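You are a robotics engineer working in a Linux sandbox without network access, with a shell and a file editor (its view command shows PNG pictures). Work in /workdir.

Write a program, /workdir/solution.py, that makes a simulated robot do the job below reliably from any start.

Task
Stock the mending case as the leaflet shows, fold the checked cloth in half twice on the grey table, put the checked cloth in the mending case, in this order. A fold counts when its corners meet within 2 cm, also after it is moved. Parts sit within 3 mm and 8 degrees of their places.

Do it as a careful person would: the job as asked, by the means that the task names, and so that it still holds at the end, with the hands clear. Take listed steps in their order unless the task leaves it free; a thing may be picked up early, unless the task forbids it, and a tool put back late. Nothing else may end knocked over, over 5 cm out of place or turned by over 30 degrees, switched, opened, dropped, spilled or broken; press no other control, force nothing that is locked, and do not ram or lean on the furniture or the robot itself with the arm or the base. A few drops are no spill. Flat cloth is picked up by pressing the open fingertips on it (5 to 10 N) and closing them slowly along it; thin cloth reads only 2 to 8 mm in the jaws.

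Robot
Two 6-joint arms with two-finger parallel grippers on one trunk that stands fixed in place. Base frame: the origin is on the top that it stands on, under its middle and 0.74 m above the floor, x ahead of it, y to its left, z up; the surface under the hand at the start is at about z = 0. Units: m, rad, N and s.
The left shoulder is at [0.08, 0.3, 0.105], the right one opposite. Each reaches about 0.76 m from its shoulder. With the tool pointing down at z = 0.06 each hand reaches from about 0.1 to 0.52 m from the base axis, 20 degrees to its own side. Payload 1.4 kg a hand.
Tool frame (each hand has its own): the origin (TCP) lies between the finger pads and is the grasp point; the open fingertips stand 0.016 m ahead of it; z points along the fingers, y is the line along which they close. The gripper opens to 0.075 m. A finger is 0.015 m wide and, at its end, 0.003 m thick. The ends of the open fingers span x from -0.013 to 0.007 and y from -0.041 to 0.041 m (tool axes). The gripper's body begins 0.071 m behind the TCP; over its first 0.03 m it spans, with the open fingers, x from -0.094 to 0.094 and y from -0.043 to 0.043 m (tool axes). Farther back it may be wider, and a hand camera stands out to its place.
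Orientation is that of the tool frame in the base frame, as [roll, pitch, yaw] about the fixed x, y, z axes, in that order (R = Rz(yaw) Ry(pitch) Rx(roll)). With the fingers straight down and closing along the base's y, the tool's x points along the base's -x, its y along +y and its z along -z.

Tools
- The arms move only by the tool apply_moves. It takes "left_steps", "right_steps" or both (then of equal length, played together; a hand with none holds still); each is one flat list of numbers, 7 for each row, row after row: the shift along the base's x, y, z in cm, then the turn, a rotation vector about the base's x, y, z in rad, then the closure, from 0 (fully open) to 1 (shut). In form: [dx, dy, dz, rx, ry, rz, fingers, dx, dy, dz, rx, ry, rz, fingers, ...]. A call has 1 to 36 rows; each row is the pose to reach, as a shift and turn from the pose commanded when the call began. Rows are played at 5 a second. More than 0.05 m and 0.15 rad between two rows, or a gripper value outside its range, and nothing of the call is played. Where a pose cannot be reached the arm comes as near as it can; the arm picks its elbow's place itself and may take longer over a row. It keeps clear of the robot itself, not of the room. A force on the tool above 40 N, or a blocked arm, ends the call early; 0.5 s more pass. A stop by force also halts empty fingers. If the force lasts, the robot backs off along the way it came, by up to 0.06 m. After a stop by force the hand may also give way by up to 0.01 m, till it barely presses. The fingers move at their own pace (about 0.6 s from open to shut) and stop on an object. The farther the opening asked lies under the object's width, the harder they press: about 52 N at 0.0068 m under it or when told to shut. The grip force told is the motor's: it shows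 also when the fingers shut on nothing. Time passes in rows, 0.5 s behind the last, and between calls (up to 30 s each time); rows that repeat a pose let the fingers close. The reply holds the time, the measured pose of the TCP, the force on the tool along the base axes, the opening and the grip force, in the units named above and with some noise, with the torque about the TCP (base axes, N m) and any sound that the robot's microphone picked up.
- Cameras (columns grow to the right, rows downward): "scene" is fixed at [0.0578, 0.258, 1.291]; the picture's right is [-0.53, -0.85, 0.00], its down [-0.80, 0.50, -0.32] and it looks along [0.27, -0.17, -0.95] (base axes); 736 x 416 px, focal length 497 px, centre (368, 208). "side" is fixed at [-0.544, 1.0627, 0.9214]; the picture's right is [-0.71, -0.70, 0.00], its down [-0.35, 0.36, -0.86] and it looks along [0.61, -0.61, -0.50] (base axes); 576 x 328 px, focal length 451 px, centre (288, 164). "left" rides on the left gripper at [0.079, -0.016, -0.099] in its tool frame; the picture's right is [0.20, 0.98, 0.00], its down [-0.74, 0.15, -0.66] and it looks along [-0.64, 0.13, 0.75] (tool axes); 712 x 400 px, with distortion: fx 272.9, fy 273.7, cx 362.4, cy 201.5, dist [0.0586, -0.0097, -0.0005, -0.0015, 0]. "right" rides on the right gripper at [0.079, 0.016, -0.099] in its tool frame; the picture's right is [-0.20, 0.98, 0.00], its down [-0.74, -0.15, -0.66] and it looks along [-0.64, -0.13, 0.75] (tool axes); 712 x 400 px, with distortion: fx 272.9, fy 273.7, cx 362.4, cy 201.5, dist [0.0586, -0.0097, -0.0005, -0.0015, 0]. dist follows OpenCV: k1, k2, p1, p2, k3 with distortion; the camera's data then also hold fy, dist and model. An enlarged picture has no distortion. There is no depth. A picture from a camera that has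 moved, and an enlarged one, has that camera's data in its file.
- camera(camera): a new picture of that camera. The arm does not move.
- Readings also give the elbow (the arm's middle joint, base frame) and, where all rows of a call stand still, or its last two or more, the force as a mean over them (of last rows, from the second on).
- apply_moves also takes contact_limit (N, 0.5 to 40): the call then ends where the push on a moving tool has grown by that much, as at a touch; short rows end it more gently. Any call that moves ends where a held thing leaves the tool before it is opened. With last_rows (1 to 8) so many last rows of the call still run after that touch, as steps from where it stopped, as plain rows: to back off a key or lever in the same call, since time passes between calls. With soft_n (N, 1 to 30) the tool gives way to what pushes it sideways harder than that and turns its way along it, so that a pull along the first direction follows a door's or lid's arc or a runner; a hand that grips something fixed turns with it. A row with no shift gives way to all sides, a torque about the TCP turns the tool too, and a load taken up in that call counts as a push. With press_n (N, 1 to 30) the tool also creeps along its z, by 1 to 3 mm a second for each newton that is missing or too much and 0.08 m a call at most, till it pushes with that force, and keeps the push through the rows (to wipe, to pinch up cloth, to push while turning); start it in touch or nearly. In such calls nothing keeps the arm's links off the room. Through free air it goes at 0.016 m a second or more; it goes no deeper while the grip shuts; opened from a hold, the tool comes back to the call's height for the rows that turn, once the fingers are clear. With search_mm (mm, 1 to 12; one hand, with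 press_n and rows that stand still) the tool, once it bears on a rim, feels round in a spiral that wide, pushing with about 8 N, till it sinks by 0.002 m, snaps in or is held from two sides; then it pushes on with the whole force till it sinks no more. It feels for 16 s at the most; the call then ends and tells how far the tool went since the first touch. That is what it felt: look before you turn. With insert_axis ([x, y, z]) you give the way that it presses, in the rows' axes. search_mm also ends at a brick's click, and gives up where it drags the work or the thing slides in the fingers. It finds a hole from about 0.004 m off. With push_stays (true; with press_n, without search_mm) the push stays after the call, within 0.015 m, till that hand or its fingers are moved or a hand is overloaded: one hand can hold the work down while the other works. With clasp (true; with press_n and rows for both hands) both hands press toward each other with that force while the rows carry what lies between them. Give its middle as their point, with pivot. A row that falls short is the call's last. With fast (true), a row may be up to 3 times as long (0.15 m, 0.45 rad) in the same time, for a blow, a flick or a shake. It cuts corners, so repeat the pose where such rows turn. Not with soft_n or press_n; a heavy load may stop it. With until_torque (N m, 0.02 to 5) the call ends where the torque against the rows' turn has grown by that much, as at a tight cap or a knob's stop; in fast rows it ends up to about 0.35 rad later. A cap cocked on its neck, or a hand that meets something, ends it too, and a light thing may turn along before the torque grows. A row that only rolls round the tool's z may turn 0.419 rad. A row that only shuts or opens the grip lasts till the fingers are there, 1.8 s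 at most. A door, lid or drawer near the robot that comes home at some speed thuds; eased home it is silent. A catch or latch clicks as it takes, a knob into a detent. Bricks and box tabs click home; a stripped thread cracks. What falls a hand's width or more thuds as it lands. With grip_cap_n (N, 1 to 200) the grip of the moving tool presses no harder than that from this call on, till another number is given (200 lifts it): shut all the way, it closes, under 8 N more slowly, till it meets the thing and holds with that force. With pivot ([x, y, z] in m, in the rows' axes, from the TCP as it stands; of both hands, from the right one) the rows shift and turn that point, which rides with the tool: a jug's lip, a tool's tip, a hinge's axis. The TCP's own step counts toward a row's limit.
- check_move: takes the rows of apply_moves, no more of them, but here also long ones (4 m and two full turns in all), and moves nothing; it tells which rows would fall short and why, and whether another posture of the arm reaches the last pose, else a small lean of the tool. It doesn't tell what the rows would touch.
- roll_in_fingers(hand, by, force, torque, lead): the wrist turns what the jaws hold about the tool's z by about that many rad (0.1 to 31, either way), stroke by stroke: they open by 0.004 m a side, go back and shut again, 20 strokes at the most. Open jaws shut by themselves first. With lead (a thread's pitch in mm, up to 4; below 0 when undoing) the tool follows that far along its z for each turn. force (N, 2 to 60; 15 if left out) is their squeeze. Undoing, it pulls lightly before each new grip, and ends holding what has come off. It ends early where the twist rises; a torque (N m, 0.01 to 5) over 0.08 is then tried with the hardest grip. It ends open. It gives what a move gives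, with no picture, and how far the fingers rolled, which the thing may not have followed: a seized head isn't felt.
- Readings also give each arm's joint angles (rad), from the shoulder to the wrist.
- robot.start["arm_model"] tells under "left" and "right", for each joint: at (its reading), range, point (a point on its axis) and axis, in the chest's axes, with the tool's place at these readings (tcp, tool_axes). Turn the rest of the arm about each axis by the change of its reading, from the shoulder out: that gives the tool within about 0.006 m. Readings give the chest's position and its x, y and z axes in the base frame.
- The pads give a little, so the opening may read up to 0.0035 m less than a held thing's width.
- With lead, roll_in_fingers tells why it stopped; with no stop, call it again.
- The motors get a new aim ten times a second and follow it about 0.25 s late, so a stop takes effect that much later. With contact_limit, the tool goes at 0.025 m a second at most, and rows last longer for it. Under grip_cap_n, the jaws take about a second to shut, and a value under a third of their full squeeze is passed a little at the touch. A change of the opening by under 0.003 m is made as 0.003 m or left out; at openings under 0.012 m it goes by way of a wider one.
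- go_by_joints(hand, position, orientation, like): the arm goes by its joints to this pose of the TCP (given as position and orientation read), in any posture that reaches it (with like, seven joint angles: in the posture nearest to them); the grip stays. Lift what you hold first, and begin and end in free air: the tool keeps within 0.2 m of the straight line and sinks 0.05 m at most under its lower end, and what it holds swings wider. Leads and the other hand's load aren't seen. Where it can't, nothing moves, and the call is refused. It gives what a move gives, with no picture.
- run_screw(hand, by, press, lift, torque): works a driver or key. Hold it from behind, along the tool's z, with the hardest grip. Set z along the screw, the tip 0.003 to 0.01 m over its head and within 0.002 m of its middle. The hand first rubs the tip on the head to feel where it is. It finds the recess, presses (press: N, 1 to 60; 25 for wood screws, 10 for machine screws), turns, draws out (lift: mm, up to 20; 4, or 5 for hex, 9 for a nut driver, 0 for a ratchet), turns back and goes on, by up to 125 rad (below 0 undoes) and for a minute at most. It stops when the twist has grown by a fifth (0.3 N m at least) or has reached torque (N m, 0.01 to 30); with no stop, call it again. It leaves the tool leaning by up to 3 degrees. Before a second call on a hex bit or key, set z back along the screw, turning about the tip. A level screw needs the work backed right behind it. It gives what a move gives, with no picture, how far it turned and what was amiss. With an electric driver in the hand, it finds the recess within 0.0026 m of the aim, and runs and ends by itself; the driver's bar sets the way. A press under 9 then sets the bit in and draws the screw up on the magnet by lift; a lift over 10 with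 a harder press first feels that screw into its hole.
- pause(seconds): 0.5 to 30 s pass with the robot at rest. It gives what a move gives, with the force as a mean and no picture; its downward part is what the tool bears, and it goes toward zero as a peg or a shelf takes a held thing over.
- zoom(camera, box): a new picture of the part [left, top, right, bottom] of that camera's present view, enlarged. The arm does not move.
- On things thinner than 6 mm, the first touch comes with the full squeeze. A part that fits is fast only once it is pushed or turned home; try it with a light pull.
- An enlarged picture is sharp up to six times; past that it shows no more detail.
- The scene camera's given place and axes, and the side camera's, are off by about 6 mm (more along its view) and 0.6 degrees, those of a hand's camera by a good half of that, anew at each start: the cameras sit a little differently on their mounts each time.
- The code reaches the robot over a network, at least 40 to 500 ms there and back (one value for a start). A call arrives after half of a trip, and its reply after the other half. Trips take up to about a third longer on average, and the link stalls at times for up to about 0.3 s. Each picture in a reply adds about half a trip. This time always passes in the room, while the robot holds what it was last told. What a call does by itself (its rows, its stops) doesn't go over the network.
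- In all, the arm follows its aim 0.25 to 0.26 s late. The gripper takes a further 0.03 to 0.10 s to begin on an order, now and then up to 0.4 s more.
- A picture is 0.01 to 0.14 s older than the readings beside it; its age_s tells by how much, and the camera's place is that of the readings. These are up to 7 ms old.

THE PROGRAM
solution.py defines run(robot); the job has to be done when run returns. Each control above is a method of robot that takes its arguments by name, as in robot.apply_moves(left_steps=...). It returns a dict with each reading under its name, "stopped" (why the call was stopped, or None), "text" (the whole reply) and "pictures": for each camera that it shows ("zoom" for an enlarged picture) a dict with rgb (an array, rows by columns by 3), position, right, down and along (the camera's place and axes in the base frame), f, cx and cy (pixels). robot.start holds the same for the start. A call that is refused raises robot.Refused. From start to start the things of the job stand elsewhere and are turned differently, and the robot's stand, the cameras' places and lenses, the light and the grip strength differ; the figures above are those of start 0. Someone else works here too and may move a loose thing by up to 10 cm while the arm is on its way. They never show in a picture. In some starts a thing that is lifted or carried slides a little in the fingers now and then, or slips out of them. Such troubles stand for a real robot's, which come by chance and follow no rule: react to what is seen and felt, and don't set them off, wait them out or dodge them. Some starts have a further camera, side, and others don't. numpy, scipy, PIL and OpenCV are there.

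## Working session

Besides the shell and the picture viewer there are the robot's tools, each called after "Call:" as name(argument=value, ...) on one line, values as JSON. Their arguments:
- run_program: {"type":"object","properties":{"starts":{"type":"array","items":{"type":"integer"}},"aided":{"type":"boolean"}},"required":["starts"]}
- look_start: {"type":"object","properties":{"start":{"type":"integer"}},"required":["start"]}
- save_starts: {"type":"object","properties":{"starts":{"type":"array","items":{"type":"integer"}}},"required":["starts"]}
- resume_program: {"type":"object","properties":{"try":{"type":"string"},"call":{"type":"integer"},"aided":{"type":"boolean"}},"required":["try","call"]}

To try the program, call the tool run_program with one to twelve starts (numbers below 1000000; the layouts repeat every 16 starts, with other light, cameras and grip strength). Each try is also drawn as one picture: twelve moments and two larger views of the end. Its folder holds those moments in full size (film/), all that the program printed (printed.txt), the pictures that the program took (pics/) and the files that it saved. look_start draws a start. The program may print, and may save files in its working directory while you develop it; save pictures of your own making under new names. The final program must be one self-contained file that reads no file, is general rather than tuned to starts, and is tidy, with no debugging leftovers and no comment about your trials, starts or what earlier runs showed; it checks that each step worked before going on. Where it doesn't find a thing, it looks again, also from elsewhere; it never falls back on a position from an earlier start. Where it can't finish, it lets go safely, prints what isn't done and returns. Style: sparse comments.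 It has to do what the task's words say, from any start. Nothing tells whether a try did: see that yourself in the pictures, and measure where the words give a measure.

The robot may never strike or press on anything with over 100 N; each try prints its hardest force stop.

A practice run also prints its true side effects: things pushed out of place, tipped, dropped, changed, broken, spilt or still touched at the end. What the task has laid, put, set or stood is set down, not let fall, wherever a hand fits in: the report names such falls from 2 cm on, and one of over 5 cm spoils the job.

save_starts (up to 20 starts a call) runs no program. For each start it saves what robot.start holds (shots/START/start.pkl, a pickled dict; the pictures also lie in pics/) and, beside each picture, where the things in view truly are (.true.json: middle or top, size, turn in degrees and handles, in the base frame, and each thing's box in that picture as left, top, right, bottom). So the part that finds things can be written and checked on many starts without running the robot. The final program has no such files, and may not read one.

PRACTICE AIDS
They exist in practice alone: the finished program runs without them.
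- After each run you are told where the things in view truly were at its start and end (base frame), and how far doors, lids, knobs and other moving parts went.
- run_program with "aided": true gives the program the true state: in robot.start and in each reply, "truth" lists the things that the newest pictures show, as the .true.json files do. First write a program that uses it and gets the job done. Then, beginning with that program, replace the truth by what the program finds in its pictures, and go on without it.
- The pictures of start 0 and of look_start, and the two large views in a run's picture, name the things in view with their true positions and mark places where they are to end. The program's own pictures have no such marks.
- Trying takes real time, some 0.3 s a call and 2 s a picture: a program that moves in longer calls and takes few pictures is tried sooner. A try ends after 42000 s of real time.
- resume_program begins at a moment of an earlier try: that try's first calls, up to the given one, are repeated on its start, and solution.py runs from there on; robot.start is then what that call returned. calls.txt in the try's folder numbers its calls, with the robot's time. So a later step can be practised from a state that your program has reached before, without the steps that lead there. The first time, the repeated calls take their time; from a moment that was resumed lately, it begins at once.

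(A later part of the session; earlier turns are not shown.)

View /workdir/v/a.png

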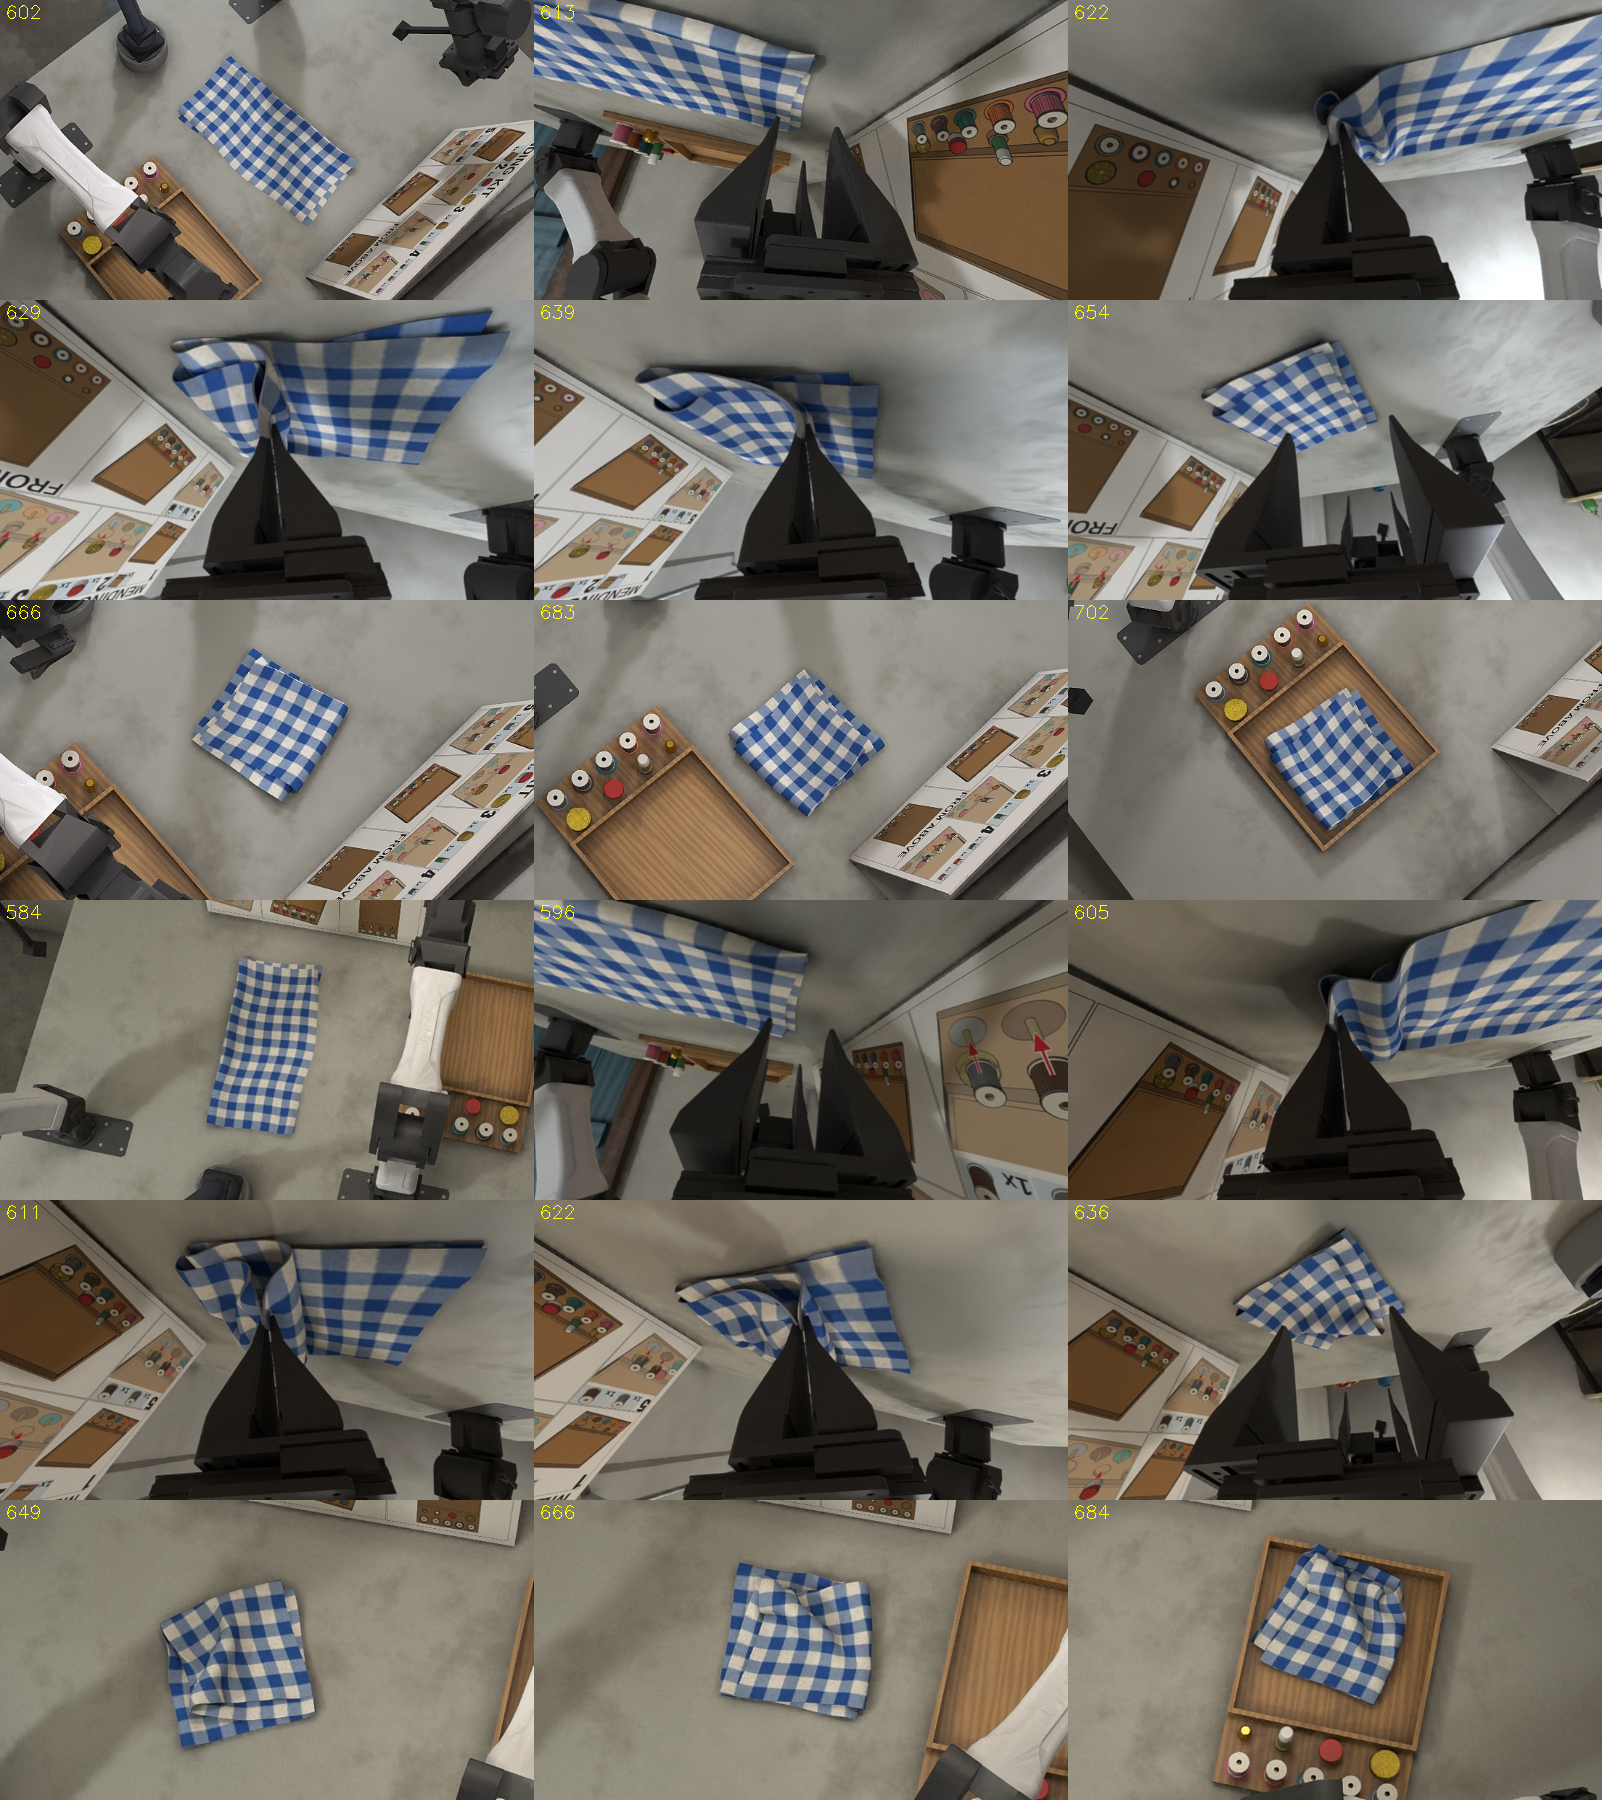

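```bash
cd /workdir && grep -E "^ *(87[0-9]|88[0-9]|89[0-9])\b" runs/162_start309/calls.txt | cut -c1-200 | head -40; cat runs/162_start309/pics/885_zoom.json | head -c 600; echo; cat f13.py; cat devlib.py | head -60
```

```text
870 1539.7 s apply_moves
871 1543.0 s apply_moves
872 1545.2 s apply_moves
873 1549.6 s apply_moves
874 1553.0 s apply_moves
875 1557.5 s apply_moves
876 1561.8 s apply_moves
877 1566.0 s apply_moves
878 1567.4 s apply_moves
879 1569.7 s apply_moves
880 1570.1 s check_move
881 1574.5 s apply_moves
882 1574.9 s zoom
{"position": [0.2659, -0.0117, 0.0865], "right": [-0.962, 0.1154, -0.2474], "down": [-0.1947, 0.3449, 0.9182], "along": [0.1913, 0.9315, -0.3093], "f": 279.7, "cx": 358.0, "cy": 200.0, "age_s": 0.106}
"""f13.py REGEX [v]: corner offsets after fold 2 and at the end, and the best common shift"""
import sys,os,re,numpy as np
R=[];N=[]
def last(t):
    m=re.findall(r'@\S+ 3:(\S+) 2:(\S+) 1:(\S+) \| max (\d+)',re.findall(r'cloth .*max.*',t)[-1])
    if not m or not m[-1][0]: return None
    d=np.array([[0,0,0]]+[[float(x) for x in w.split(',')] for w in m[-1][:3]]); return d-d[2:].mean(0)
M=lambda d:np.linalg.norm(d[...,:,None,:]-d[...,None,:,:],axis=-1).max((-1,-2))
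for r in sorted(os.listdir('runs')):
    if not re.match(sys.argv[1],r) or not os.path.exists(f'runs/{r}/log.txt'): continue
    t=open(f'runs/{r}/log.txt').read()
    if 'STATE fold2' not in t: print(r,'no fold'); continue
    a=last(t[:t.index('STATE fold2')]); b=last(t) if 'overhang' in t else None
    if a is None or M(a)>33: print(r,'gross'); continue
    R.append([a,a*np.nan if b is None else b[:,[1,0,2]]*[-1,1,1]]); N.append(r)
R=np.array(R); np.set_printoptions(precision=1,suppress=True)
if len(sys.argv)>2:
  for n,r in zip(N,R): print(n.replace('_start','/'),*[' '.join(','.join('%d'%x for x in c) for c in d[:3].round())+' M%d |'%M(d) for d in r if not np.isnan(d).any()])
for k in (0,1):
    A=R[~np.isnan(R[:,k,0,0]),k]
    if len(A): print(len(A),'mean',*A.mean(0)[:3],'sd',*A.std(0)[:3],'M',*np.sort(M(A)).astype(int))
def loss(s):
    B=R.copy(); B[:,:,:2,:2]+=s; m=np.nanmax(M(B),1); return (1/(1+np.exp((20-m)/1.5))).mean()
S=[(x,y) for x in range(-8,9) for y in range(-8,9)]; s=min(S,key=loss); print('soft fail %.2f, with shift'%loss((0,0)),s,'%.2f'%loss(s))
import glob,pickle,json,sys,time
from mont import mont
def dev(*a,level=1,**k):
    if level<=VERB: print(*[np.round(x,4) if isinstance(x,(np.ndarray,float,np.floating)) else x for x in a])
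VERB=1
for f in sorted(glob.glob('/workdir/src/[0-9]*.py')): exec(compile(open(f).read(),f,'exec'))
np.set_printoptions(precision=4,suppress=True,linewidth=200)
def picframe(p): return pose(p['position'],Rotation.from_matrix(np.array([p['right'],p['down'],p['along']]).T).as_matrix())
def shot(i,name='scene'):
    p=pickle.load(open(f'/workdir/shots/{i}/start.pkl','rb'))['pictures'][name]; rgb=p['rgb']
    if 'dist' in p:
        K=np.array([[p['f'],0,p['cx']-.5],[0,p['fy'],p['cy']-.5],[0,0,1]]); K2=K.copy(); K2[1,1]=p['f']; rgb=cv2.undistort(rgb,K,p['dist'],None,K2)
    return View(rgb,p['f'],(p['cx'],p['cy']),picframe(p),tint(grey_of(rgb))-TABLE_TINT)
def truth(i):
    T={}
    for j in range(i%16,36,16):
      for f in glob.glob(f'/workdir/shots/{j}/pics/*.true.json'):
        for t in json.load(open(f))['things']: T[(t['name'],tuple(t.get('centre',t.get('top'))))]=t
    return list(T.values())
def bgr(v): return np.ascontiguousarray(v.rgb[...,::-1].astype(np.uint8))
def dots(im,uv,col=(0,255,0),r=0):
    for u,v in uv.reshape(-1,2):
        if 0<=u<im.shape[1]-1 and 0<=v<im.shape[0]-1: cv2.circle(im,(int(round(u)),int(round(v))),r,col,-1)
    return im
def truecase(i):
    tr=[t for t in truth(i) if t['name']=='mending case' and 'top' in t][0]['top']; return pose([tr[0]-.18,tr[1],0])
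def trueparts(i):
    T=[t for t in json.load(open(f'/workdir/v/parts.json'))[str(i%16)].items()]
    return {k:np.array(v+[0.]) for k,v in T}
def fingers_in_camera(gap,mount=CAMERA):
    return [apply(inverse(mount),[[x,s*(gap/2+t),z] for x,z in FINGER for t in (0,finger_thickness(z))]) for s in (1,-1)]
def picview(f,cast=None,gap=.075):
    p=json.load(open(f[:-4]+'.json')); rgb=cv2.imread(f)[...,::-1]
    if 'dist' in p:
        K=np.array([[p['f'],0,p['cx']-.5],[0,p['fy'],p['cy']-.5],[0,0,1]]); K2=K.copy(); K2[1,1]=p['f']; rgb=cv2.undistort(rgb,K,np.array(p['dist']),None,K2)
    return View(rgb,p['f'],(p['cx'],p['cy']),picframe(p),tint(grey_of(rgb))-TABLE_TINT if cast is None else cast,fingers_in_camera(gap) if gap is not None else ())

def runviews(run):
    """views of a run: list of dicts with .view loaded lazily"""
    d=glob.glob(f'/workdir/runs/{run}')[0]; out=[]
    with open(d+'/views.pkl','rb') as f:
        while True:
            try: out.append(pickle.load(f))
            except EOFError: break
    fs=sorted(glob.glob(d+'/pics/*_zoom.png'),key=lambda f:int(f.split('/')[-1].split('_')[0]))
    if len(fs)!=len(out): print('pictures',len(fs),'views',len(out))
    for m,f in zip(out[::-1],fs[::-1]): m['file']=f
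    return out
def load(m): return View(cv2.imread(m['file'])[...,::-1],m['focal'],m['centre'],m['frame'],m['cast'],m['screens'])
def state(f):
    import io
    class U(pickle.Unpickler):
        def persistent_load(self, name): return globals()[name]
    return U(open('/workdir/runs/'+f,'rb')).load()
```

```bash
cd /workdir && python3 f13.py '15[3-9]|16[0-3]' v | cut -c1-150; grep -h "NOTE roll" runs/16[013]_*/log.txt | cut -c1-70 | awk '{printf "%s %s %s | ", $5,$6,$7; if(NR%6==0) print ""}'
```

```text
153_start2 gross
153_start61 gross
155_start157 gross
155_start189 gross
157_start0 gross
157_start157 gross
157_start173 gross
157_start189 gross
158_start0 no fold
158_start173 gross
158_start6 no fold
159_start157 gross
160_start6 gross
161_start0 no fold
161_start13 no fold
161_start2 no fold
161_start29 no fold
161_start9 no fold
153/0 2,-6,7 -3,-2,5 -3,2,0 M11 | 6,-4,10 -4,0,7 -2,2,0 M14 |
153/109 -12,6,12 -4,0,13 -6,1,0 M23 | -2,10,13 -2,3,13 -6,3,0 M20 |
153/125 -3,-4,9 -6,2,6 -3,0,0 M11 | 0,-5,6 -2,6,4 0,3,0 M11 |
153/13 1,2,10 -5,2,8 -1,-2,0 M11 | 4,5,10 -4,6,9 -2,0,1 M13 |
153/29 -2,2,12 0,-2,10 -4,0,0 M13 | 0,5,12 0,1,10 -4,2,0 M14 |
153/45 2,9,8 -6,4,12 0,-1,0 M13 | 0,-2,10 -4,3,9 -1,0,1 M11 |
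153/6 8,0,10 1,-4,10 -3,0,0 M14 | 9,4,12 2,4,12 -3,2,0 M16 |
153/77 0,6,10 8,4,14 -4,-1,0 M18 | 4,2,12 8,0,12 -4,2,0 M17 |
153/9 4,4,12 -8,1,10 0,-1,0 M13 | 3,-13,10 -6,0,6 -1,-1,0 M17 |
153/93 -2,4,8 -2,0,10 -4,0,0 M11 | 6,6,10 0,2,12 -4,2,0 M15 |
154/0 10,-2,12 4,-6,10 -4,1,0 M18 | 14,-4,12 4,-4,10 -4,4,0 M22 |
154/109 -2,8,10 -4,0,12 -2,-2,0 M13 | 5,8,10 -2,4,10 -3,0,1 M14 |
154/125 0,1,13 -6,-2,9 -6,1,0 M14 | 2,0,15 -3,0,9 -5,3,0 M16 |
154/13 14,8,12 -10,4,8 2,0,0 M24 | 18,-16,6 -2,6,6 3,-1,0 M29 |
154/2 0,16,8 0,6,12 -4,0,0 M18 | 6,2,11 2,2,9 -4,2,0 M14 |
154/29 -3,-1,10 -2,-4,6 -5,1,0 M13 | -2,-4,10 -3,-5,6 -3,2,0 M12 |
154/45 -4,8,8 -8,0,8 -2,2,0 M13 | -4,0,10 -6,2,8 -2,2,0 M11 |
154/6 7,3,12 3,-1,15 -3,2,0 M16 | 10,-3,12 6,-1,12 0,4,0 M17 |
154/61 0,1,10 -16,9,7 2,-2,0 M21 | 0,4,10 -9,16,8 1,-1,0 M20 |
154/77 -7,0,7 -10,-5,7 -4,0,0 M16 | -2,-8,9 -8,-1,7 -4,1,0 M13 |
154/9 -2,-3,8 -4,-7,7 -4,2,0 M11 | 2,-2,10 -2,-5,9 -4,3,0 M12 |
154/93 16,-1,12 2,-1,16 0,-4,0 M21 | 14,-3,12 2,0,15 0,-3,0 M19 |
155/0 8,0,10 2,-2,8 -2,0,0 M13 | 10,-8,12 2,0,8 -1,2,0 M19 |
155/13 4,3,12 -2,2,10 -2,-1,0 M14 | 6,-2,16 2,4,10 -2,2,0 M17 |
155/141 2,2,12 -1,1,10 -2,-2,0 M12 | 5,-4,12 -1,2,10 -3,0,0 M14 |
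155/173 2,4,12 -4,0,12 -4,-2,0 M14 | 6,2,14 -2,2,10 -4,0,0 M17 |
155/2 8,3,11 1,1,9 -3,-1,1 M15 | 4,-5,7 2,2,4 -2,4,0 M12 |
155/29 -8,10,10 -8,3,14 -2,-2,0 M18 | 0,14,7 -3,6,8 -4,2,0 M17 |
155/45 6,0,10 0,1,10 -2,0,0 M13 | 12,-10,7 2,1,7 -2,2,0 M19 |
155/6 15,-2,10 7,-2,8 -3,2,0 M20 | 20,-12,7 10,2,7 -2,2,1 M27 |
155/61 -4,8,12 -5,4,10 -2,-2,0 M14 | 0,6,13 -4,6,11 -3,2,0 M15 |
155/9 0,0,12 -6,-1,10 -4,0,0 M14 | 2,2,10 -2,4,9 -2,4,0 M12 |
156/0 4,0,10 1,-4,12 -2,-2,0 M13 |
156/13 16,6,14 8,4,15 -3,-2,0 M25 |
156/157 12,-2,14 4,-2,12 -4,0,0 M20 |
156/189 6,6,14 1,4,12 -3,-4,0 M18 |
156/2 8,-2,12 4,-2,10 -4,0,0 M17 |
156/29 3,-3,11 0,-3,9 -3,-1,1 M12 |
156/6 -2,2,8 2,-2,9 -2,0,0 M10 |
156/77 8,-8,11 1,-4,9 -4,0,0 M18 |
156/9 4,-3,12 1,-5,11 -6,2,0 M16 |
156/93 0,6,12 -4,2,12 -2,-2,0 M14 |
157/109 -8,4,10 -6,-2,10 -2,-2,0 M15 |
157/125 -7,6,12 -15,0,8 -5,-1,0 M21 |
157/13 -1,9,9 -7,0,12 -2,-3,0 M15 |
157/141 -10,15,16 -6,19,8 -2,-2,0 M24 |
157/2 4,2,10 -2,-3,8 -4,0,0 M12 |
157/45 0,4,10 -2,0,11 -4,0,1 M13 |
157/6 8,4,10 -6,0,8 -4,2,0 M15 |
157/61 6,-6,12 -2,-3,6 -2,1,0 M16 |
158/13 25,3,14 16,1,12 -3,0,0 M31 |
158/157 4,6,10 2,1,10 -3,0,0 M12 |
158/189 11,1,17 19,12,8 0,-4,0 M26 |
158/2 12,5,10 -8,2,12 -2,-1,0 M20 |
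158/29 2,-3,10 0,-6,8 -4,0,0 M12 |
158/45 6,0,12 0,0,11 -6,2,0 M17 |
158/61 10,1,12 1,-2,12 -4,1,0 M18 |
158/77 6,-5,10 -3,-3,10 -4,0,0 M15 |
158/9 0,-1,9 -6,-3,8 -4,1,0 M12 |
159/0 -2,-1,8 4,-17,8 -4,1,0 M21 |
159/13 4,0,12 2,-1,10 -2,-1,0 M13 |
159/173 4,0,13 0,-2,11 -2,-4,0 M14 |
159/189 -2,2,12 -6,0,10 -2,-2,0 M12 |
159/2 6,4,12 -1,2,12 -4,0,0 M15 |
160/0 -2,6,9 0,2,7 -2,0,0 M11 |
160/109 -3,6,10 -2,2,10 -3,0,0 M13 |
160/125 7,3,10 6,-3,12 -4,-1,0 M15 |
160/13 4,1,12 -8,2,6 -2,0,0 M14 |
160/141 0,0,12 -2,0,10 -2,-2,0 M13 |
160/157 9,2,12 -6,-1,13 -6,-2,0 M19 |
160/173 4,-2,14 -6,0,10 -4,0,0 M16 |
160/189 18,4,12 8,-2,14 -2,-3,0 M24 |
160/2 8,-2,11 6,-4,10 -4,0,0 M16 |
160/61 4,2,10 -1,6,8 -3,0,0 M12 |
160/9 -1,2,11 -1,-2,11 -3,0,1 M12 |
161/157 2,7,13 2,-2,10 -4,2,0 M15 | 6,4,14 4,-2,12 -4,4,0 M17 |
161/173 -6,2,8 -4,-2,8 -3,-1,0 M12 | 0,0,11 -4,0,9 -4,2,0 M11 |
161/189 4,6,13 -3,4,11 -2,-4,0 M17 | 5,6,12 -2,6,10 -3,-2,0 M15 |
161/45 8,-2,16 -10,0,8 -8,0,0 M22 | 12,-9,16 -8,1,9 -8,2,0 M27 |
161/6 -2,-2,9 0,-6,8 -4,0,0 M10 | 1,-4,11 -1,-8,10 -4,2,0 M13 |
161/77 0,-4,10 -4,-4,8 -4,1,0 M12 | 0,0,10 -6,0,10 -6,2,0 M15 |
161/93 -2,0,12 -4,-2,10 -2,-4,0 M13 | 4,-6,14 -4,-2,10 -2,-1,0 M15 |
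163/308 6,11,14 0,7,14 -4,1,0 M19 | 8,3,16 2,7,10 -4,4,0 M20 |
163/309 10,1,12 0,2,8 -4,3,0 M18 | 10,-4,11 2,4,7 -2,4,0 M18 |
163/310 4,4,8 4,0,8 -2,2,0 M11 | 14,-7,8 11,1,4 0,3,0 M18 |
163/312 6,-10,11 0,-6,5 -6,2,0 M19 | 6,-6,12 2,-2,7 -4,4,0 M18 |
163/315 2,-4,12 -4,0,8 -2,0,0 M13 | 2,2,12 -2,3,8 -4,1,0 M13 |
87 mean [ 3.2  2.  11.1] [-1.4 -0.3  9.8] [-3.1 -0.4  0.3] sd [6.4 4.5 2. ] [5.5 4.3 2.3] [1.6 1.6 0.3] M 10 10 11 11 11 11 11 11 11 12 12 12 12 12 12
44 mean [ 5.2 -1.2 10.9] [-0.7  1.7  8.9] [-2.8  1.6  0.3] sd [5.5 6.2 2.5] [4.4 3.9 2.3] [1.9 1.6 0.3] M 11 11 11 11 12 12 12 12 13 13 13 13 14 14 14
soft fail 0.24, with shift (-3, 1) 0.21
-53.7 12.3 -28.0 | -39.5 7.0 -24.8 | -49.7 18.2 -11.5 | -36.5 11.1 -13.3 | -50.1 26.6 5.7 | -33.6 16.1 0.1702 | 
-51.6 18.8 -12.0 | -34.3 11.4 -10.3 | -50.4 21.4 -5.4 | -34.9 8.8 -16.4 | -54.8 24.1 -4.2 | -38.0 18.5 0.7548 | 
-54.7 20.7 -11.3 | -40.5 10.6 -18.2 | -51.5 18.5 -12.6 | -34.7 2.8272 -28.8 | -54.1 19.3 -13.6 | -36.0 10.0 -15.0 | 
-56.9 False -27.0 | -40.9 False -27.0 | -48.4 16.7 -13.4 | -32.6 5.8 -20.5 | -52.6 23.7 -2.7821 | -35.0 10.0 -14.0 | 
-56.6 25.5 -2.9498 | -41.5 16.5 -6.8 | -50.1 17.4 -13.6 | -33.8 10.6 -11.5 | -44.7 22.4 2.3544 | -33.4 4.2 -24.6 | 
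-51.6 26.5 4.1 | -38.2 17.2 -1.9729 | -50.8 False -27.0 | -37.5 False -27.0 | -51.9 25.6 1.8758 | -35.5 14.4 -5.4 | 
-52.0 24.8 0.0032 | -35.9 10.3 -14.3 | -52.6 25.1 0.1205 | -40.9 16.9 -5.5 | -52.8 22.2 -6.1 | -35.3 17.7 1.8865 | 
-54.8 False -27.0 | -41.6 False -27.0 | -53.7 24.0 -3.3 | -37.4 14.2 -7.5 | -51.6 23.6 -2.1184 | -34.1 13.6 -5.5 | 
```

```bash
cd /workdir && python3 -c "
import cv2,numpy as np,json
r='runs/162_start309/pics/'
I=[cv2.resize(cv2.imread(r+f'{n}_zoom.png'),(712,400)) for n in (880,885,899,912)]
cv2.imwrite('v/a.png',np.vstack([np.hstack(I[:2]),np.hstack(I[2:])]))
for n in (875,880,885,899): print(json.load(open(r+f'{n}_zoom.json'))['position'])
r='runs/162_start312/pics/'
for n in (629,634,639,654): print(json.load(open(r+f'{n}_zoom.json'))['position'])
"
```

```text
[0.3305, -0.0006, 0.1109]
[0.2905, -0.0128, 0.085]
[0.2659, -0.0117, 0.0865]
[0.2495, -0.0569, 0.174]
[0.3334, -0.0528, 0.1157]
[0.2867, -0.0664, 0.0896]
[0.2655, -0.0662, 0.089]
[0.2804, -0.1149, 0.1803]
```

View /workdir/v/a.png

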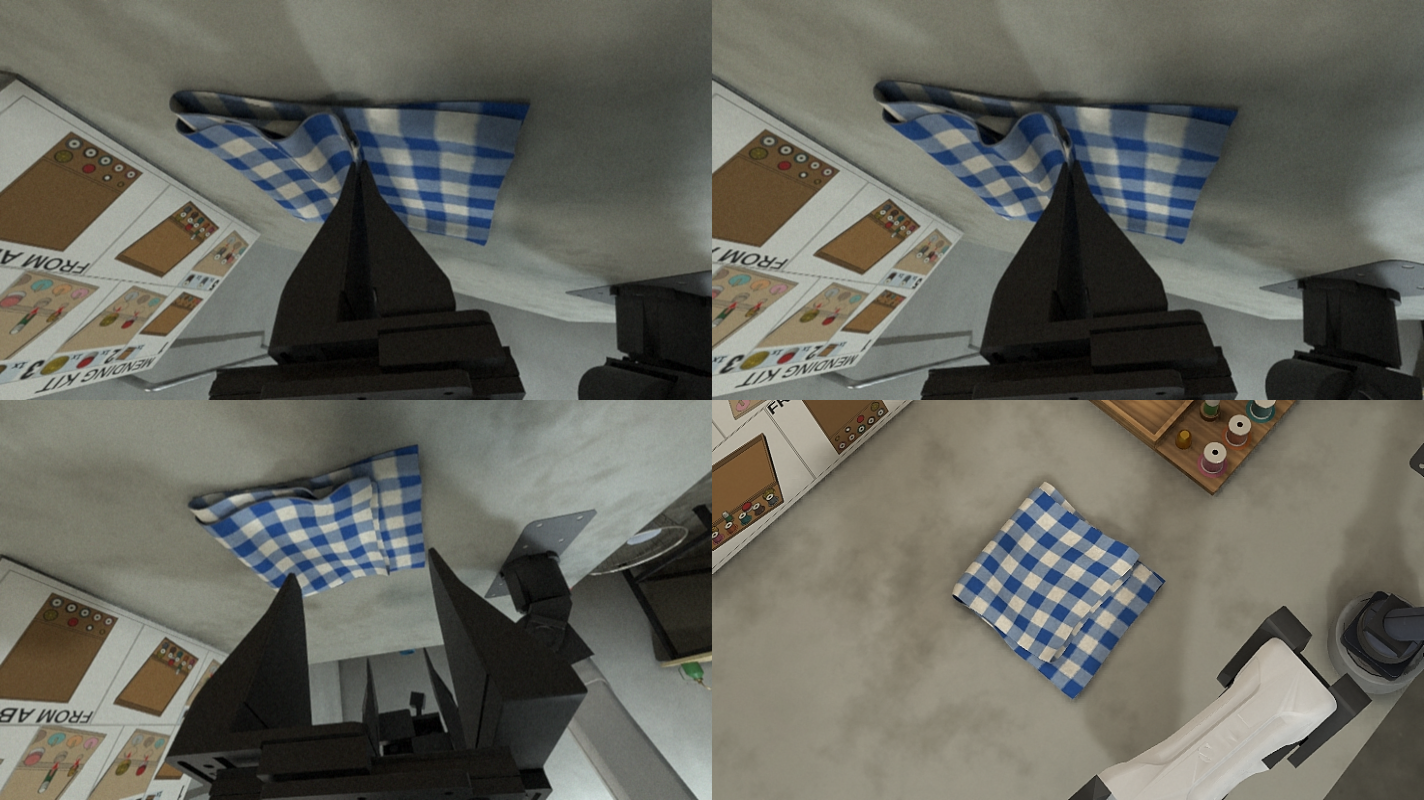

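```bash
cd /workdir && cat f14.py; python3 f14.py '15[4-9]|16[0-3]' | cut -c1-170
```

```text
"""f14.py REGEX : fold 2 release stages"""
import sys,re,glob,numpy as np
def stages(f):
    L=[l.split() for l in open(f) if l.split()[2:3]==['now']]
    P=[(l[3],np.array([[float(x) for x in w.split(',')] for w in l[4:] if ',' in w])) for l in L]
    lows=[i for i,p in enumerate(P) if p[0]=='low']
    if not lows: return
    P=P[lows[0]:lows[0]+6]
    if [p[0] for p in P]!=['low','down','wide','open','open','open']: return
    held=[l for l in open(f) if re.search(r' held .*r0:',l)]
    h={k:np.array(list(map(float,v.split(',')))) for k,v in re.findall(r'r(\d):(\S+)',held[-1])} if held else {}
    return np.array([p[1] for p in P]),h
if __name__=='__main__':
  rows=[]
  for f in sorted(glob.glob('runs/*/log.txt')):
    if not re.match(sys.argv[1],f[5:]): continue
    s=stages(f)
    if not s or len(s[1])<2: continue
    P,h=s; B=P[:,1:3].mean(1); R=P-B[:,None]
    M=np.linalg.norm(P[-1,:4,None]-P[-1,:4],axis=-1).max()
    g=lambda v:','.join('%d'%round(x) for x in v)
    rows.append((R[5,0,0],f"{f[5:8]}/{f.split('start')[1][:-8]:3} s {16-h['0'][2]:.0f},{16-h['3'][2]:.0f} tip {R[1,5,0]:.0f} open {g(R[3,0,[0,2]])} {g(R[3,3,[0,2]])} tow {(B[4]-B[3])[0]:.0f} > {g(R[4,0,[0,2]])} {g(R[4,3,[0,2]])} tow {g((B[5]-B[4])[:2])} > {g(R[5,0])} {g(R[5,3])} M{M:.0f}"))
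  for r in sorted(rows): print(r[1])
157/141 s 20,2 tip 16 open 4,24 7,14 tow 14 > -8,16 -4,6 tow 3,7 > -10,15,16 -6,19,8 M25
157/109 s 18,30 tip 16 open -2,14 -6,12 tow 10 > -6,12 -6,10 tow 1,10 > -8,4,10 -6,-2,10 M15
155/29  s 13,29 tip 21 open -2,12 -7,18 tow 18 > -8,10 -8,14 tow 4,7 > -8,10,10 -8,3,14 M18
154/77  s 13,31 tip 31 open -5,6 -11,6 tow 12 > -4,7 -10,7 tow 6,8 > -7,0,7 -10,-5,7 M16
157/125 s 12,16 tip 19 open 6,26 3,24 tow 17 > -6,16 -12,10 tow 4,10 > -7,6,12 -15,-1,8 M22
161/173 s 12,30 tip 18 open 5,12 -4,12 tow 15 > -4,8 -4,8 tow 2,6 > -6,2,8 -4,-2,8 M12
154/45  s 13,28 tip 28 open 2,14 -6,16 tow 14 > -3,6 -7,8 tow 4,6 > -4,8,8 -8,0,8 M14
155/61  s 13,29 tip 20 open 3,12 -5,14 tow 16 > -4,10 -6,12 tow 5,8 > -4,8,12 -5,4,10 M15
154/29  s 13,30 tip 22 open 2,14 -2,12 tow 16 > -2,10 -2,8 tow 2,8 > -3,-1,10 -2,-4,6 M14
160/109 s 16,29 tip 20 open 4,14 -1,14 tow 12 > -3,10 -2,12 tow 5,8 > -3,6,10 -2,2,10 M13
159/189 s 15,31 tip 16 open 4,18 -4,18 tow 14 > 0,14 -6,12 tow 4,6 > -2,2,12 -6,0,10 M13
160/0   s 19,25 tip 26 open 11,14 2,9 tow 12 > -2,9 0,7 tow 5,6 > -2,6,9 0,2,7 M12
161/6   s 19,28 tip 24 open 4,14 0,15 tow 15 > -2,10 0,8 tow 4,6 > -2,-2,9 0,-6,8 M11
161/93  s 17,28 tip 16 open 2,13 -3,16 tow 14 > 0,12 -4,12 tow 2,6 > -2,0,12 -4,-2,10 M13
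154/109 s 21,31 tip 18 open 3,12 -4,14 tow 20 > 0,10 -4,12 tow 6,7 > -2,8,10 -4,0,12 M13
154/9   s 21,29 tip 18 open 2,11 -4,12 tow 12 > 0,8 -4,7 tow 4,8 > -2,-3,8 -4,-7,7 M12
156/6   s 12,29 tip 26 open 6,13 2,15 tow 14 > 0,9 2,11 tow 6,8 > -2,2,8 2,-2,9 M11
159/0   s 17,29 tip 16 open 0,10 2,6 tow 12 > 0,8 3,7 tow 2,3 > -2,-1,8 4,-17,8 M21
157/13  s 18,29 tip 20 open 2,10 -6,14 tow 19 > -2,8 -7,10 tow 5,5 > -1,9,9 -7,0,12 M15
160/9   s 15,26 tip 18 open 4,12 0,18 tow 14 > 1,9 -2,11 tow 4,7 > -1,2,11 -1,-2,11 M13
154/2   s 21,25 tip 20 open 2,11 0,16 tow 18 > 0,8 0,12 tow 9,6 > 0,16,8 0,6,12 M18
155/9   s 13,29 tip 20 open 5,10 -5,14 tow 12 > 2,13 -4,12 tow 5,7 > 0,0,12 -6,-1,10 M14
156/93  s 12,29 tip 18 open 3,12 -5,16 tow 14 > 0,12 -6,12 tow 3,7 > 0,6,12 -4,2,12 M15
158/9   s 14,31 tip 15 open 4,12 -6,12 tow 16 > 0,9 -6,9 tow 6,9 > 0,-1,9 -6,-3,8 M13
161/77  s 18,29 tip 16 open 4,14 -4,14 tow 13 > 0,12 -5,9 tow 6,9 > 0,-4,10 -4,-4,8 M12
154/125 s 13,14 tip 21 open 8,19 0,17 tow 14 > 4,18 -3,15 tow 6,8 > 0,1,13 -6,-2,9 M14
154/61  s 11,27 tip 34 open 8,14 -14,6 tow 16 > 3,10 -15,8 tow 6,8 > 0,1,10 -16,9,7 M21
157/45  s 14,28 tip 18 open 5,12 -1,18 tow 14 > 2,10 -2,13 tow 5,7 > 0,3,10 -2,0,11 M14
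160/141 s 18,27 tip 16 open 3,14 -1,14 tow 15 > 2,12 -1,12 tow 4,7 > 0,0,12 -2,0,10 M13
155/173 s 13,29 tip 20 open 6,12 -2,16 tow 17 > 4,14 -4,12 tow 7,8 > 2,4,12 -4,1,12 M14
163/315 s 19,26 tip 18 open 6,16 -2,11 tow 12 > 4,14 -2,9 tow 5,6 > 2,-4,12 -4,0,8 M14
155/141 s 14,29 tip 20 open 8,16 0,14 tow 14 > 3,14 0,12 tow 5,8 > 2,2,12 -1,1,10 M12
158/29  s 20,28 tip 14 open 4,16 2,12 tow 14 > 3,12 1,8 tow 4,7 > 2,-3,10 0,-6,8 M12
161/157 s 14,27 tip 28 open 18,21 2,15 tow 13 > 2,12 2,12 tow 2,4 > 2,7,13 2,-2,10 M16
156/29  s 20,25 tip 20 open 5,16 1,15 tow 15 > 4,12 0,11 tow 2,6 > 3,-3,11 0,-3,9 M13
157/2   s 14,26 tip 16 open 6,12 -2,12 tow 12 > 4,10 -1,10 tow 4,10 > 4,2,10 -2,-3,8 M12
159/173 s 14,28 tip 19 open 7,15 0,16 tow 15 > 5,13 0,13 tow 6,8 > 4,0,13 0,-2,11 M14
156/0   s 12,22 tip 20 open 6,12 2,16 tow 11 > 4,8 2,14 tow 4,4 > 4,0,10 1,-4,12 M13
156/9   s 16,26 tip 24 open 10,16 2,17 tow 12 > 6,12 2,14 tow 0,2 > 4,-3,12 1,-5,11 M16
158/157 s 13,29 tip 20 open 12,13 2,13 tow 10 > 5,10 1,12 tow 2,9 > 4,6,10 2,1,10 M13
160/61  s 12,26 tip 23 open 6,12 -2,11 tow 16 > 6,11 -2,10 tow 5,8 > 4,2,10 -1,6,8 M12
161/189 s 21,30 tip 21 open 7,15 -1,16 tow 17 > 6,14 -2,13 tow 5,6 > 4,6,13 -3,4,11 M17
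163/310 s 20,26 tip 26 open 16,14 6,10 tow 11 > 6,10 4,10 tow 6,8 > 4,4,8 4,0,8 M11
155/13  s 12,27 tip 23 open 11,12 0,13 tow 13 > 7,14 -1,12 tow 4,8 > 4,3,12 -2,2,10 M14
159/13  s 18,23 tip 16 open 10,16 2,14 tow 10 > 7,14 1,12 tow 0,10 > 4,0,12 2,-1,10 M14
160/13  s 11,28 tip 23 open 8,14 -8,8 tow 16 > 7,12 -8,8 tow 4,6 > 4,1,12 -8,2,6 M14
160/173 s 13,9 tip 22 open 10,24 2,20 tow 13 > 6,17 -4,16 tow 6,9 > 4,-2,14 -6,0,10 M16
157/61  s 15,26 tip 22 open 8,14 -2,11 tow 12 > 7,13 -2,7 tow 6,6 > 6,-6,12 -2,-3,6 M16
163/312 s 19,26 tip 17 open 8,14 -2,11 tow 14 > 5,11 -1,7 tow 4,7 > 6,-10,11 0,-6,5 M20
156/189 s 13,27 tip 19 open 12,16 2,15 tow 16 > 8,16 1,14 tow 4,8 > 6,6,14 1,4,12 M19
158/77  s 15,29 tip 20 open 8,12 -2,17 tow 10 > 8,10 -3,10 tow 2,4 > 6,-5,10 -3,-3,10 M15
159/2   s 20,28 tip 20 open 8,12 -1,16 tow 6 > 7,12 -1,14 tow 4,11 > 6,4,12 -1,1,12 M15
163/308 s 12,24 tip 21 open 11,20 1,18 tow 16 > 8,18 1,17 tow 6,7 > 6,11,14 0,7,14 M20
155/45  s 10,23 tip 15 open 11,12 2,16 tow 12 > 10,10 2,12 tow 4,8 > 6,0,10 0,1,10 M13
158/45  s 12,26 tip 26 open 10,14 2,14 tow 10 > 6,11 0,12 tow 4,10 > 6,0,12 0,0,11 M17
154/6   s 13,20 tip 18 open 14,14 4,19 tow 10 > 12,13 4,18 tow 4,10 > 7,3,12 3,-1,15 M16
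160/125 s 12,23 tip 18 open 12,12 6,16 tow 15 > 10,10 6,14 tow 2,6 > 7,3,10 6,-3,12 M15
160/2   s 14,27 tip 22 open 10,17 4,12 tow 17 > 10,17 4,12 tow 6,6 > 8,-2,11 6,-4,10 M17
155/2   s 16,28 tip 24 open 10,12 2,12 tow 16 > 9,13 1,12 tow 8,8 > 8,3,11 1,1,9 M15
156/77  s 18,27 tip 18 open 11,13 0,13 tow 10 > 10,13 0,11 tow 2,4 > 8,-8,11 1,-4,9 M19
157/6   s 17,28 tip 23 open 9,12 -7,12 tow 10 > 10,10 -7,8 tow 7,6 > 8,4,10 -6,0,8 M16
155/0   s 17,26 tip 24 open 10,10 2,10 tow 14 > 10,10 2,10 tow 6,7 > 8,0,10 2,-2,8 M13
156/2   s 19,27 tip 21 open 9,15 3,14 tow 14 > 8,13 2,13 tow 5,4 > 8,-2,12 4,-2,10 M17
161/45  s 19,17 tip 18 open 10,21 -6,17 tow 14 > 10,20 -6,15 tow 4,6 > 8,-2,16 -10,0,8 M23
160/157 s 14,17 tip 20 open 14,16 1,22 tow 14 > 12,13 -3,17 tow 4,6 > 9,2,12 -6,-1,13 M20
154/0   s 16,27 tip 22 open 11,16 3,14 tow 15 > 10,12 3,12 tow 4,7 > 10,-2,12 4,-6,10 M18
158/61  s 14,28 tip 20 open 14,15 2,17 tow 14 > 10,13 0,14 tow 6,8 > 10,1,12 1,-2,12 M18
163/309 s 14,27 tip 18 open 11,12 0,10 tow 12 > 12,11 0,9 tow 6,9 > 10,1,12 0,2,8 M19
158/2   s 8,25 tip 24 open 18,12 -4,24 tow 12 > 13,10 -9,12 tow 4,7 > 10,5,10 -10,2,12 M20
156/157 s 14,25 tip 20 open 12,14 4,15 tow 11 > 12,13 4,13 tow 4,9 > 12,-2,14 4,-2,12 M21
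154/13  s 18,28 tip 21 open 16,12 -8,18 tow 13 > 16,10 -8,8 tow 7,7 > 14,8,12 -10,4,8 M24
155/6   s 21,27 tip 25 open 15,11 7,11 tow 14 > 16,10 6,9 tow 6,7 > 15,-2,10 7,-2,8 M21
160/6   s 20,24 tip 25 open 18,29 20,28 tow 14 > 12,6 -30,1 tow 3,9 > 16,10,6 -30,-2,0 M48
156/13  s 9,22 tip 25 open 23,12 10,16 tow 15 > 18,13 8,16 tow 5,11 > 16,6,14 8,4,15 M25
160/189 s 10,25 tip 27 open 21,13 8,17 tow 14 > 19,12 8,15 tow 4,6 > 18,4,12 8,-2,14 M24
158/6   s 18,27 tip 32 open 23,11 19,16 tow 10 > 20,9 18,14 tow 5,10 > 22,5,9 18,-4,12 M31
158/13  s 13,23 tip 33 open 28,12 16,14 tow 12 > 27,12 16,12 tow 6,11 > 25,3,14 16,1,12 M31
158/173 s 8,8 tip 38 open 33,17 25,37 tow 15 > 28,11 -7,9 tow 6,10 > 28,-2,11 -6,12,11 M37
```

```bash
cd /workdir && python3 -c "
import cv2,numpy as np,json
def c(f,x,y,w=200,h=112):
    im=cv2.imread(f); s=im.shape[1]/534; return cv2.resize(im[int(y*s):int((y+h)*s),int(x*s):int((x+w)*s)],(712,400),interpolation=cv2.INTER_CUBIC)
I=[c('runs/162_start315/pics/584_zoom.png',180,30),c('runs/162_start315/pics/596_zoom.png',110,30),c('runs/162_start309/pics/859_zoom.png',130,40),c('runs/162_start312/pics/613_zoom.png',110,30)]
cv2.imwrite('v/a.png',np.vstack([np.hstack(I[:2]),np.hstack(I[2:])]))
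"; grep -E "now (flat|pressed|shut)|STATE|held" runs/163_start315/log.txt | tail -16 | cut -c1-200
```

```text
435 675s     held brown[ 1.9 -0.  29.9][-0.1  0.  -1. ]0.95
438 680s     held brown[ 1.9 -0.  29.9][-0.1  0.  -1. ]0.99
445 686s  STATE stocked
469 736s  STATE ready1
486 769s  now pressed 128,184,2 136,-149,1 465,-149,1 460,184,1 | 442,168,-2 452,-132,-1
490 775s  now shut 153,192,2 151,-142,1 452,-148,1 450,179,2 | 448,167,-2 452,-134,-1
501 796s  held l3:11,1,12 r2:13,1,14 gaps 2.7 2.7
506 800s  held l0:28,34,46 l3:12,0,12 r1:11,-48,49 r2:13,1,14 gaps 2.7 2.7
520 825s  now flat 445,228,1 434,-105,1 433,-111,1 441,216,2 | 429,209,2 414,-100,5
528 840s  STATE fold1
544 874s  STATE ready2
560 903s  now pressed 464,-78,1 132,-95,1 126,-93,3 451,-77,3 | 433,63,0 452,-48,2
564 909s  now shut 444,-63,15 134,-91,1 128,-90,3 444,-77,17 | 414,59,1 431,-47,2
576 925s  held r0:14,-3,-3 r3:20,-5,-10 gaps 2.7 2.7
629 1009s  STATE fold2
646 1048s  STATE slid
```

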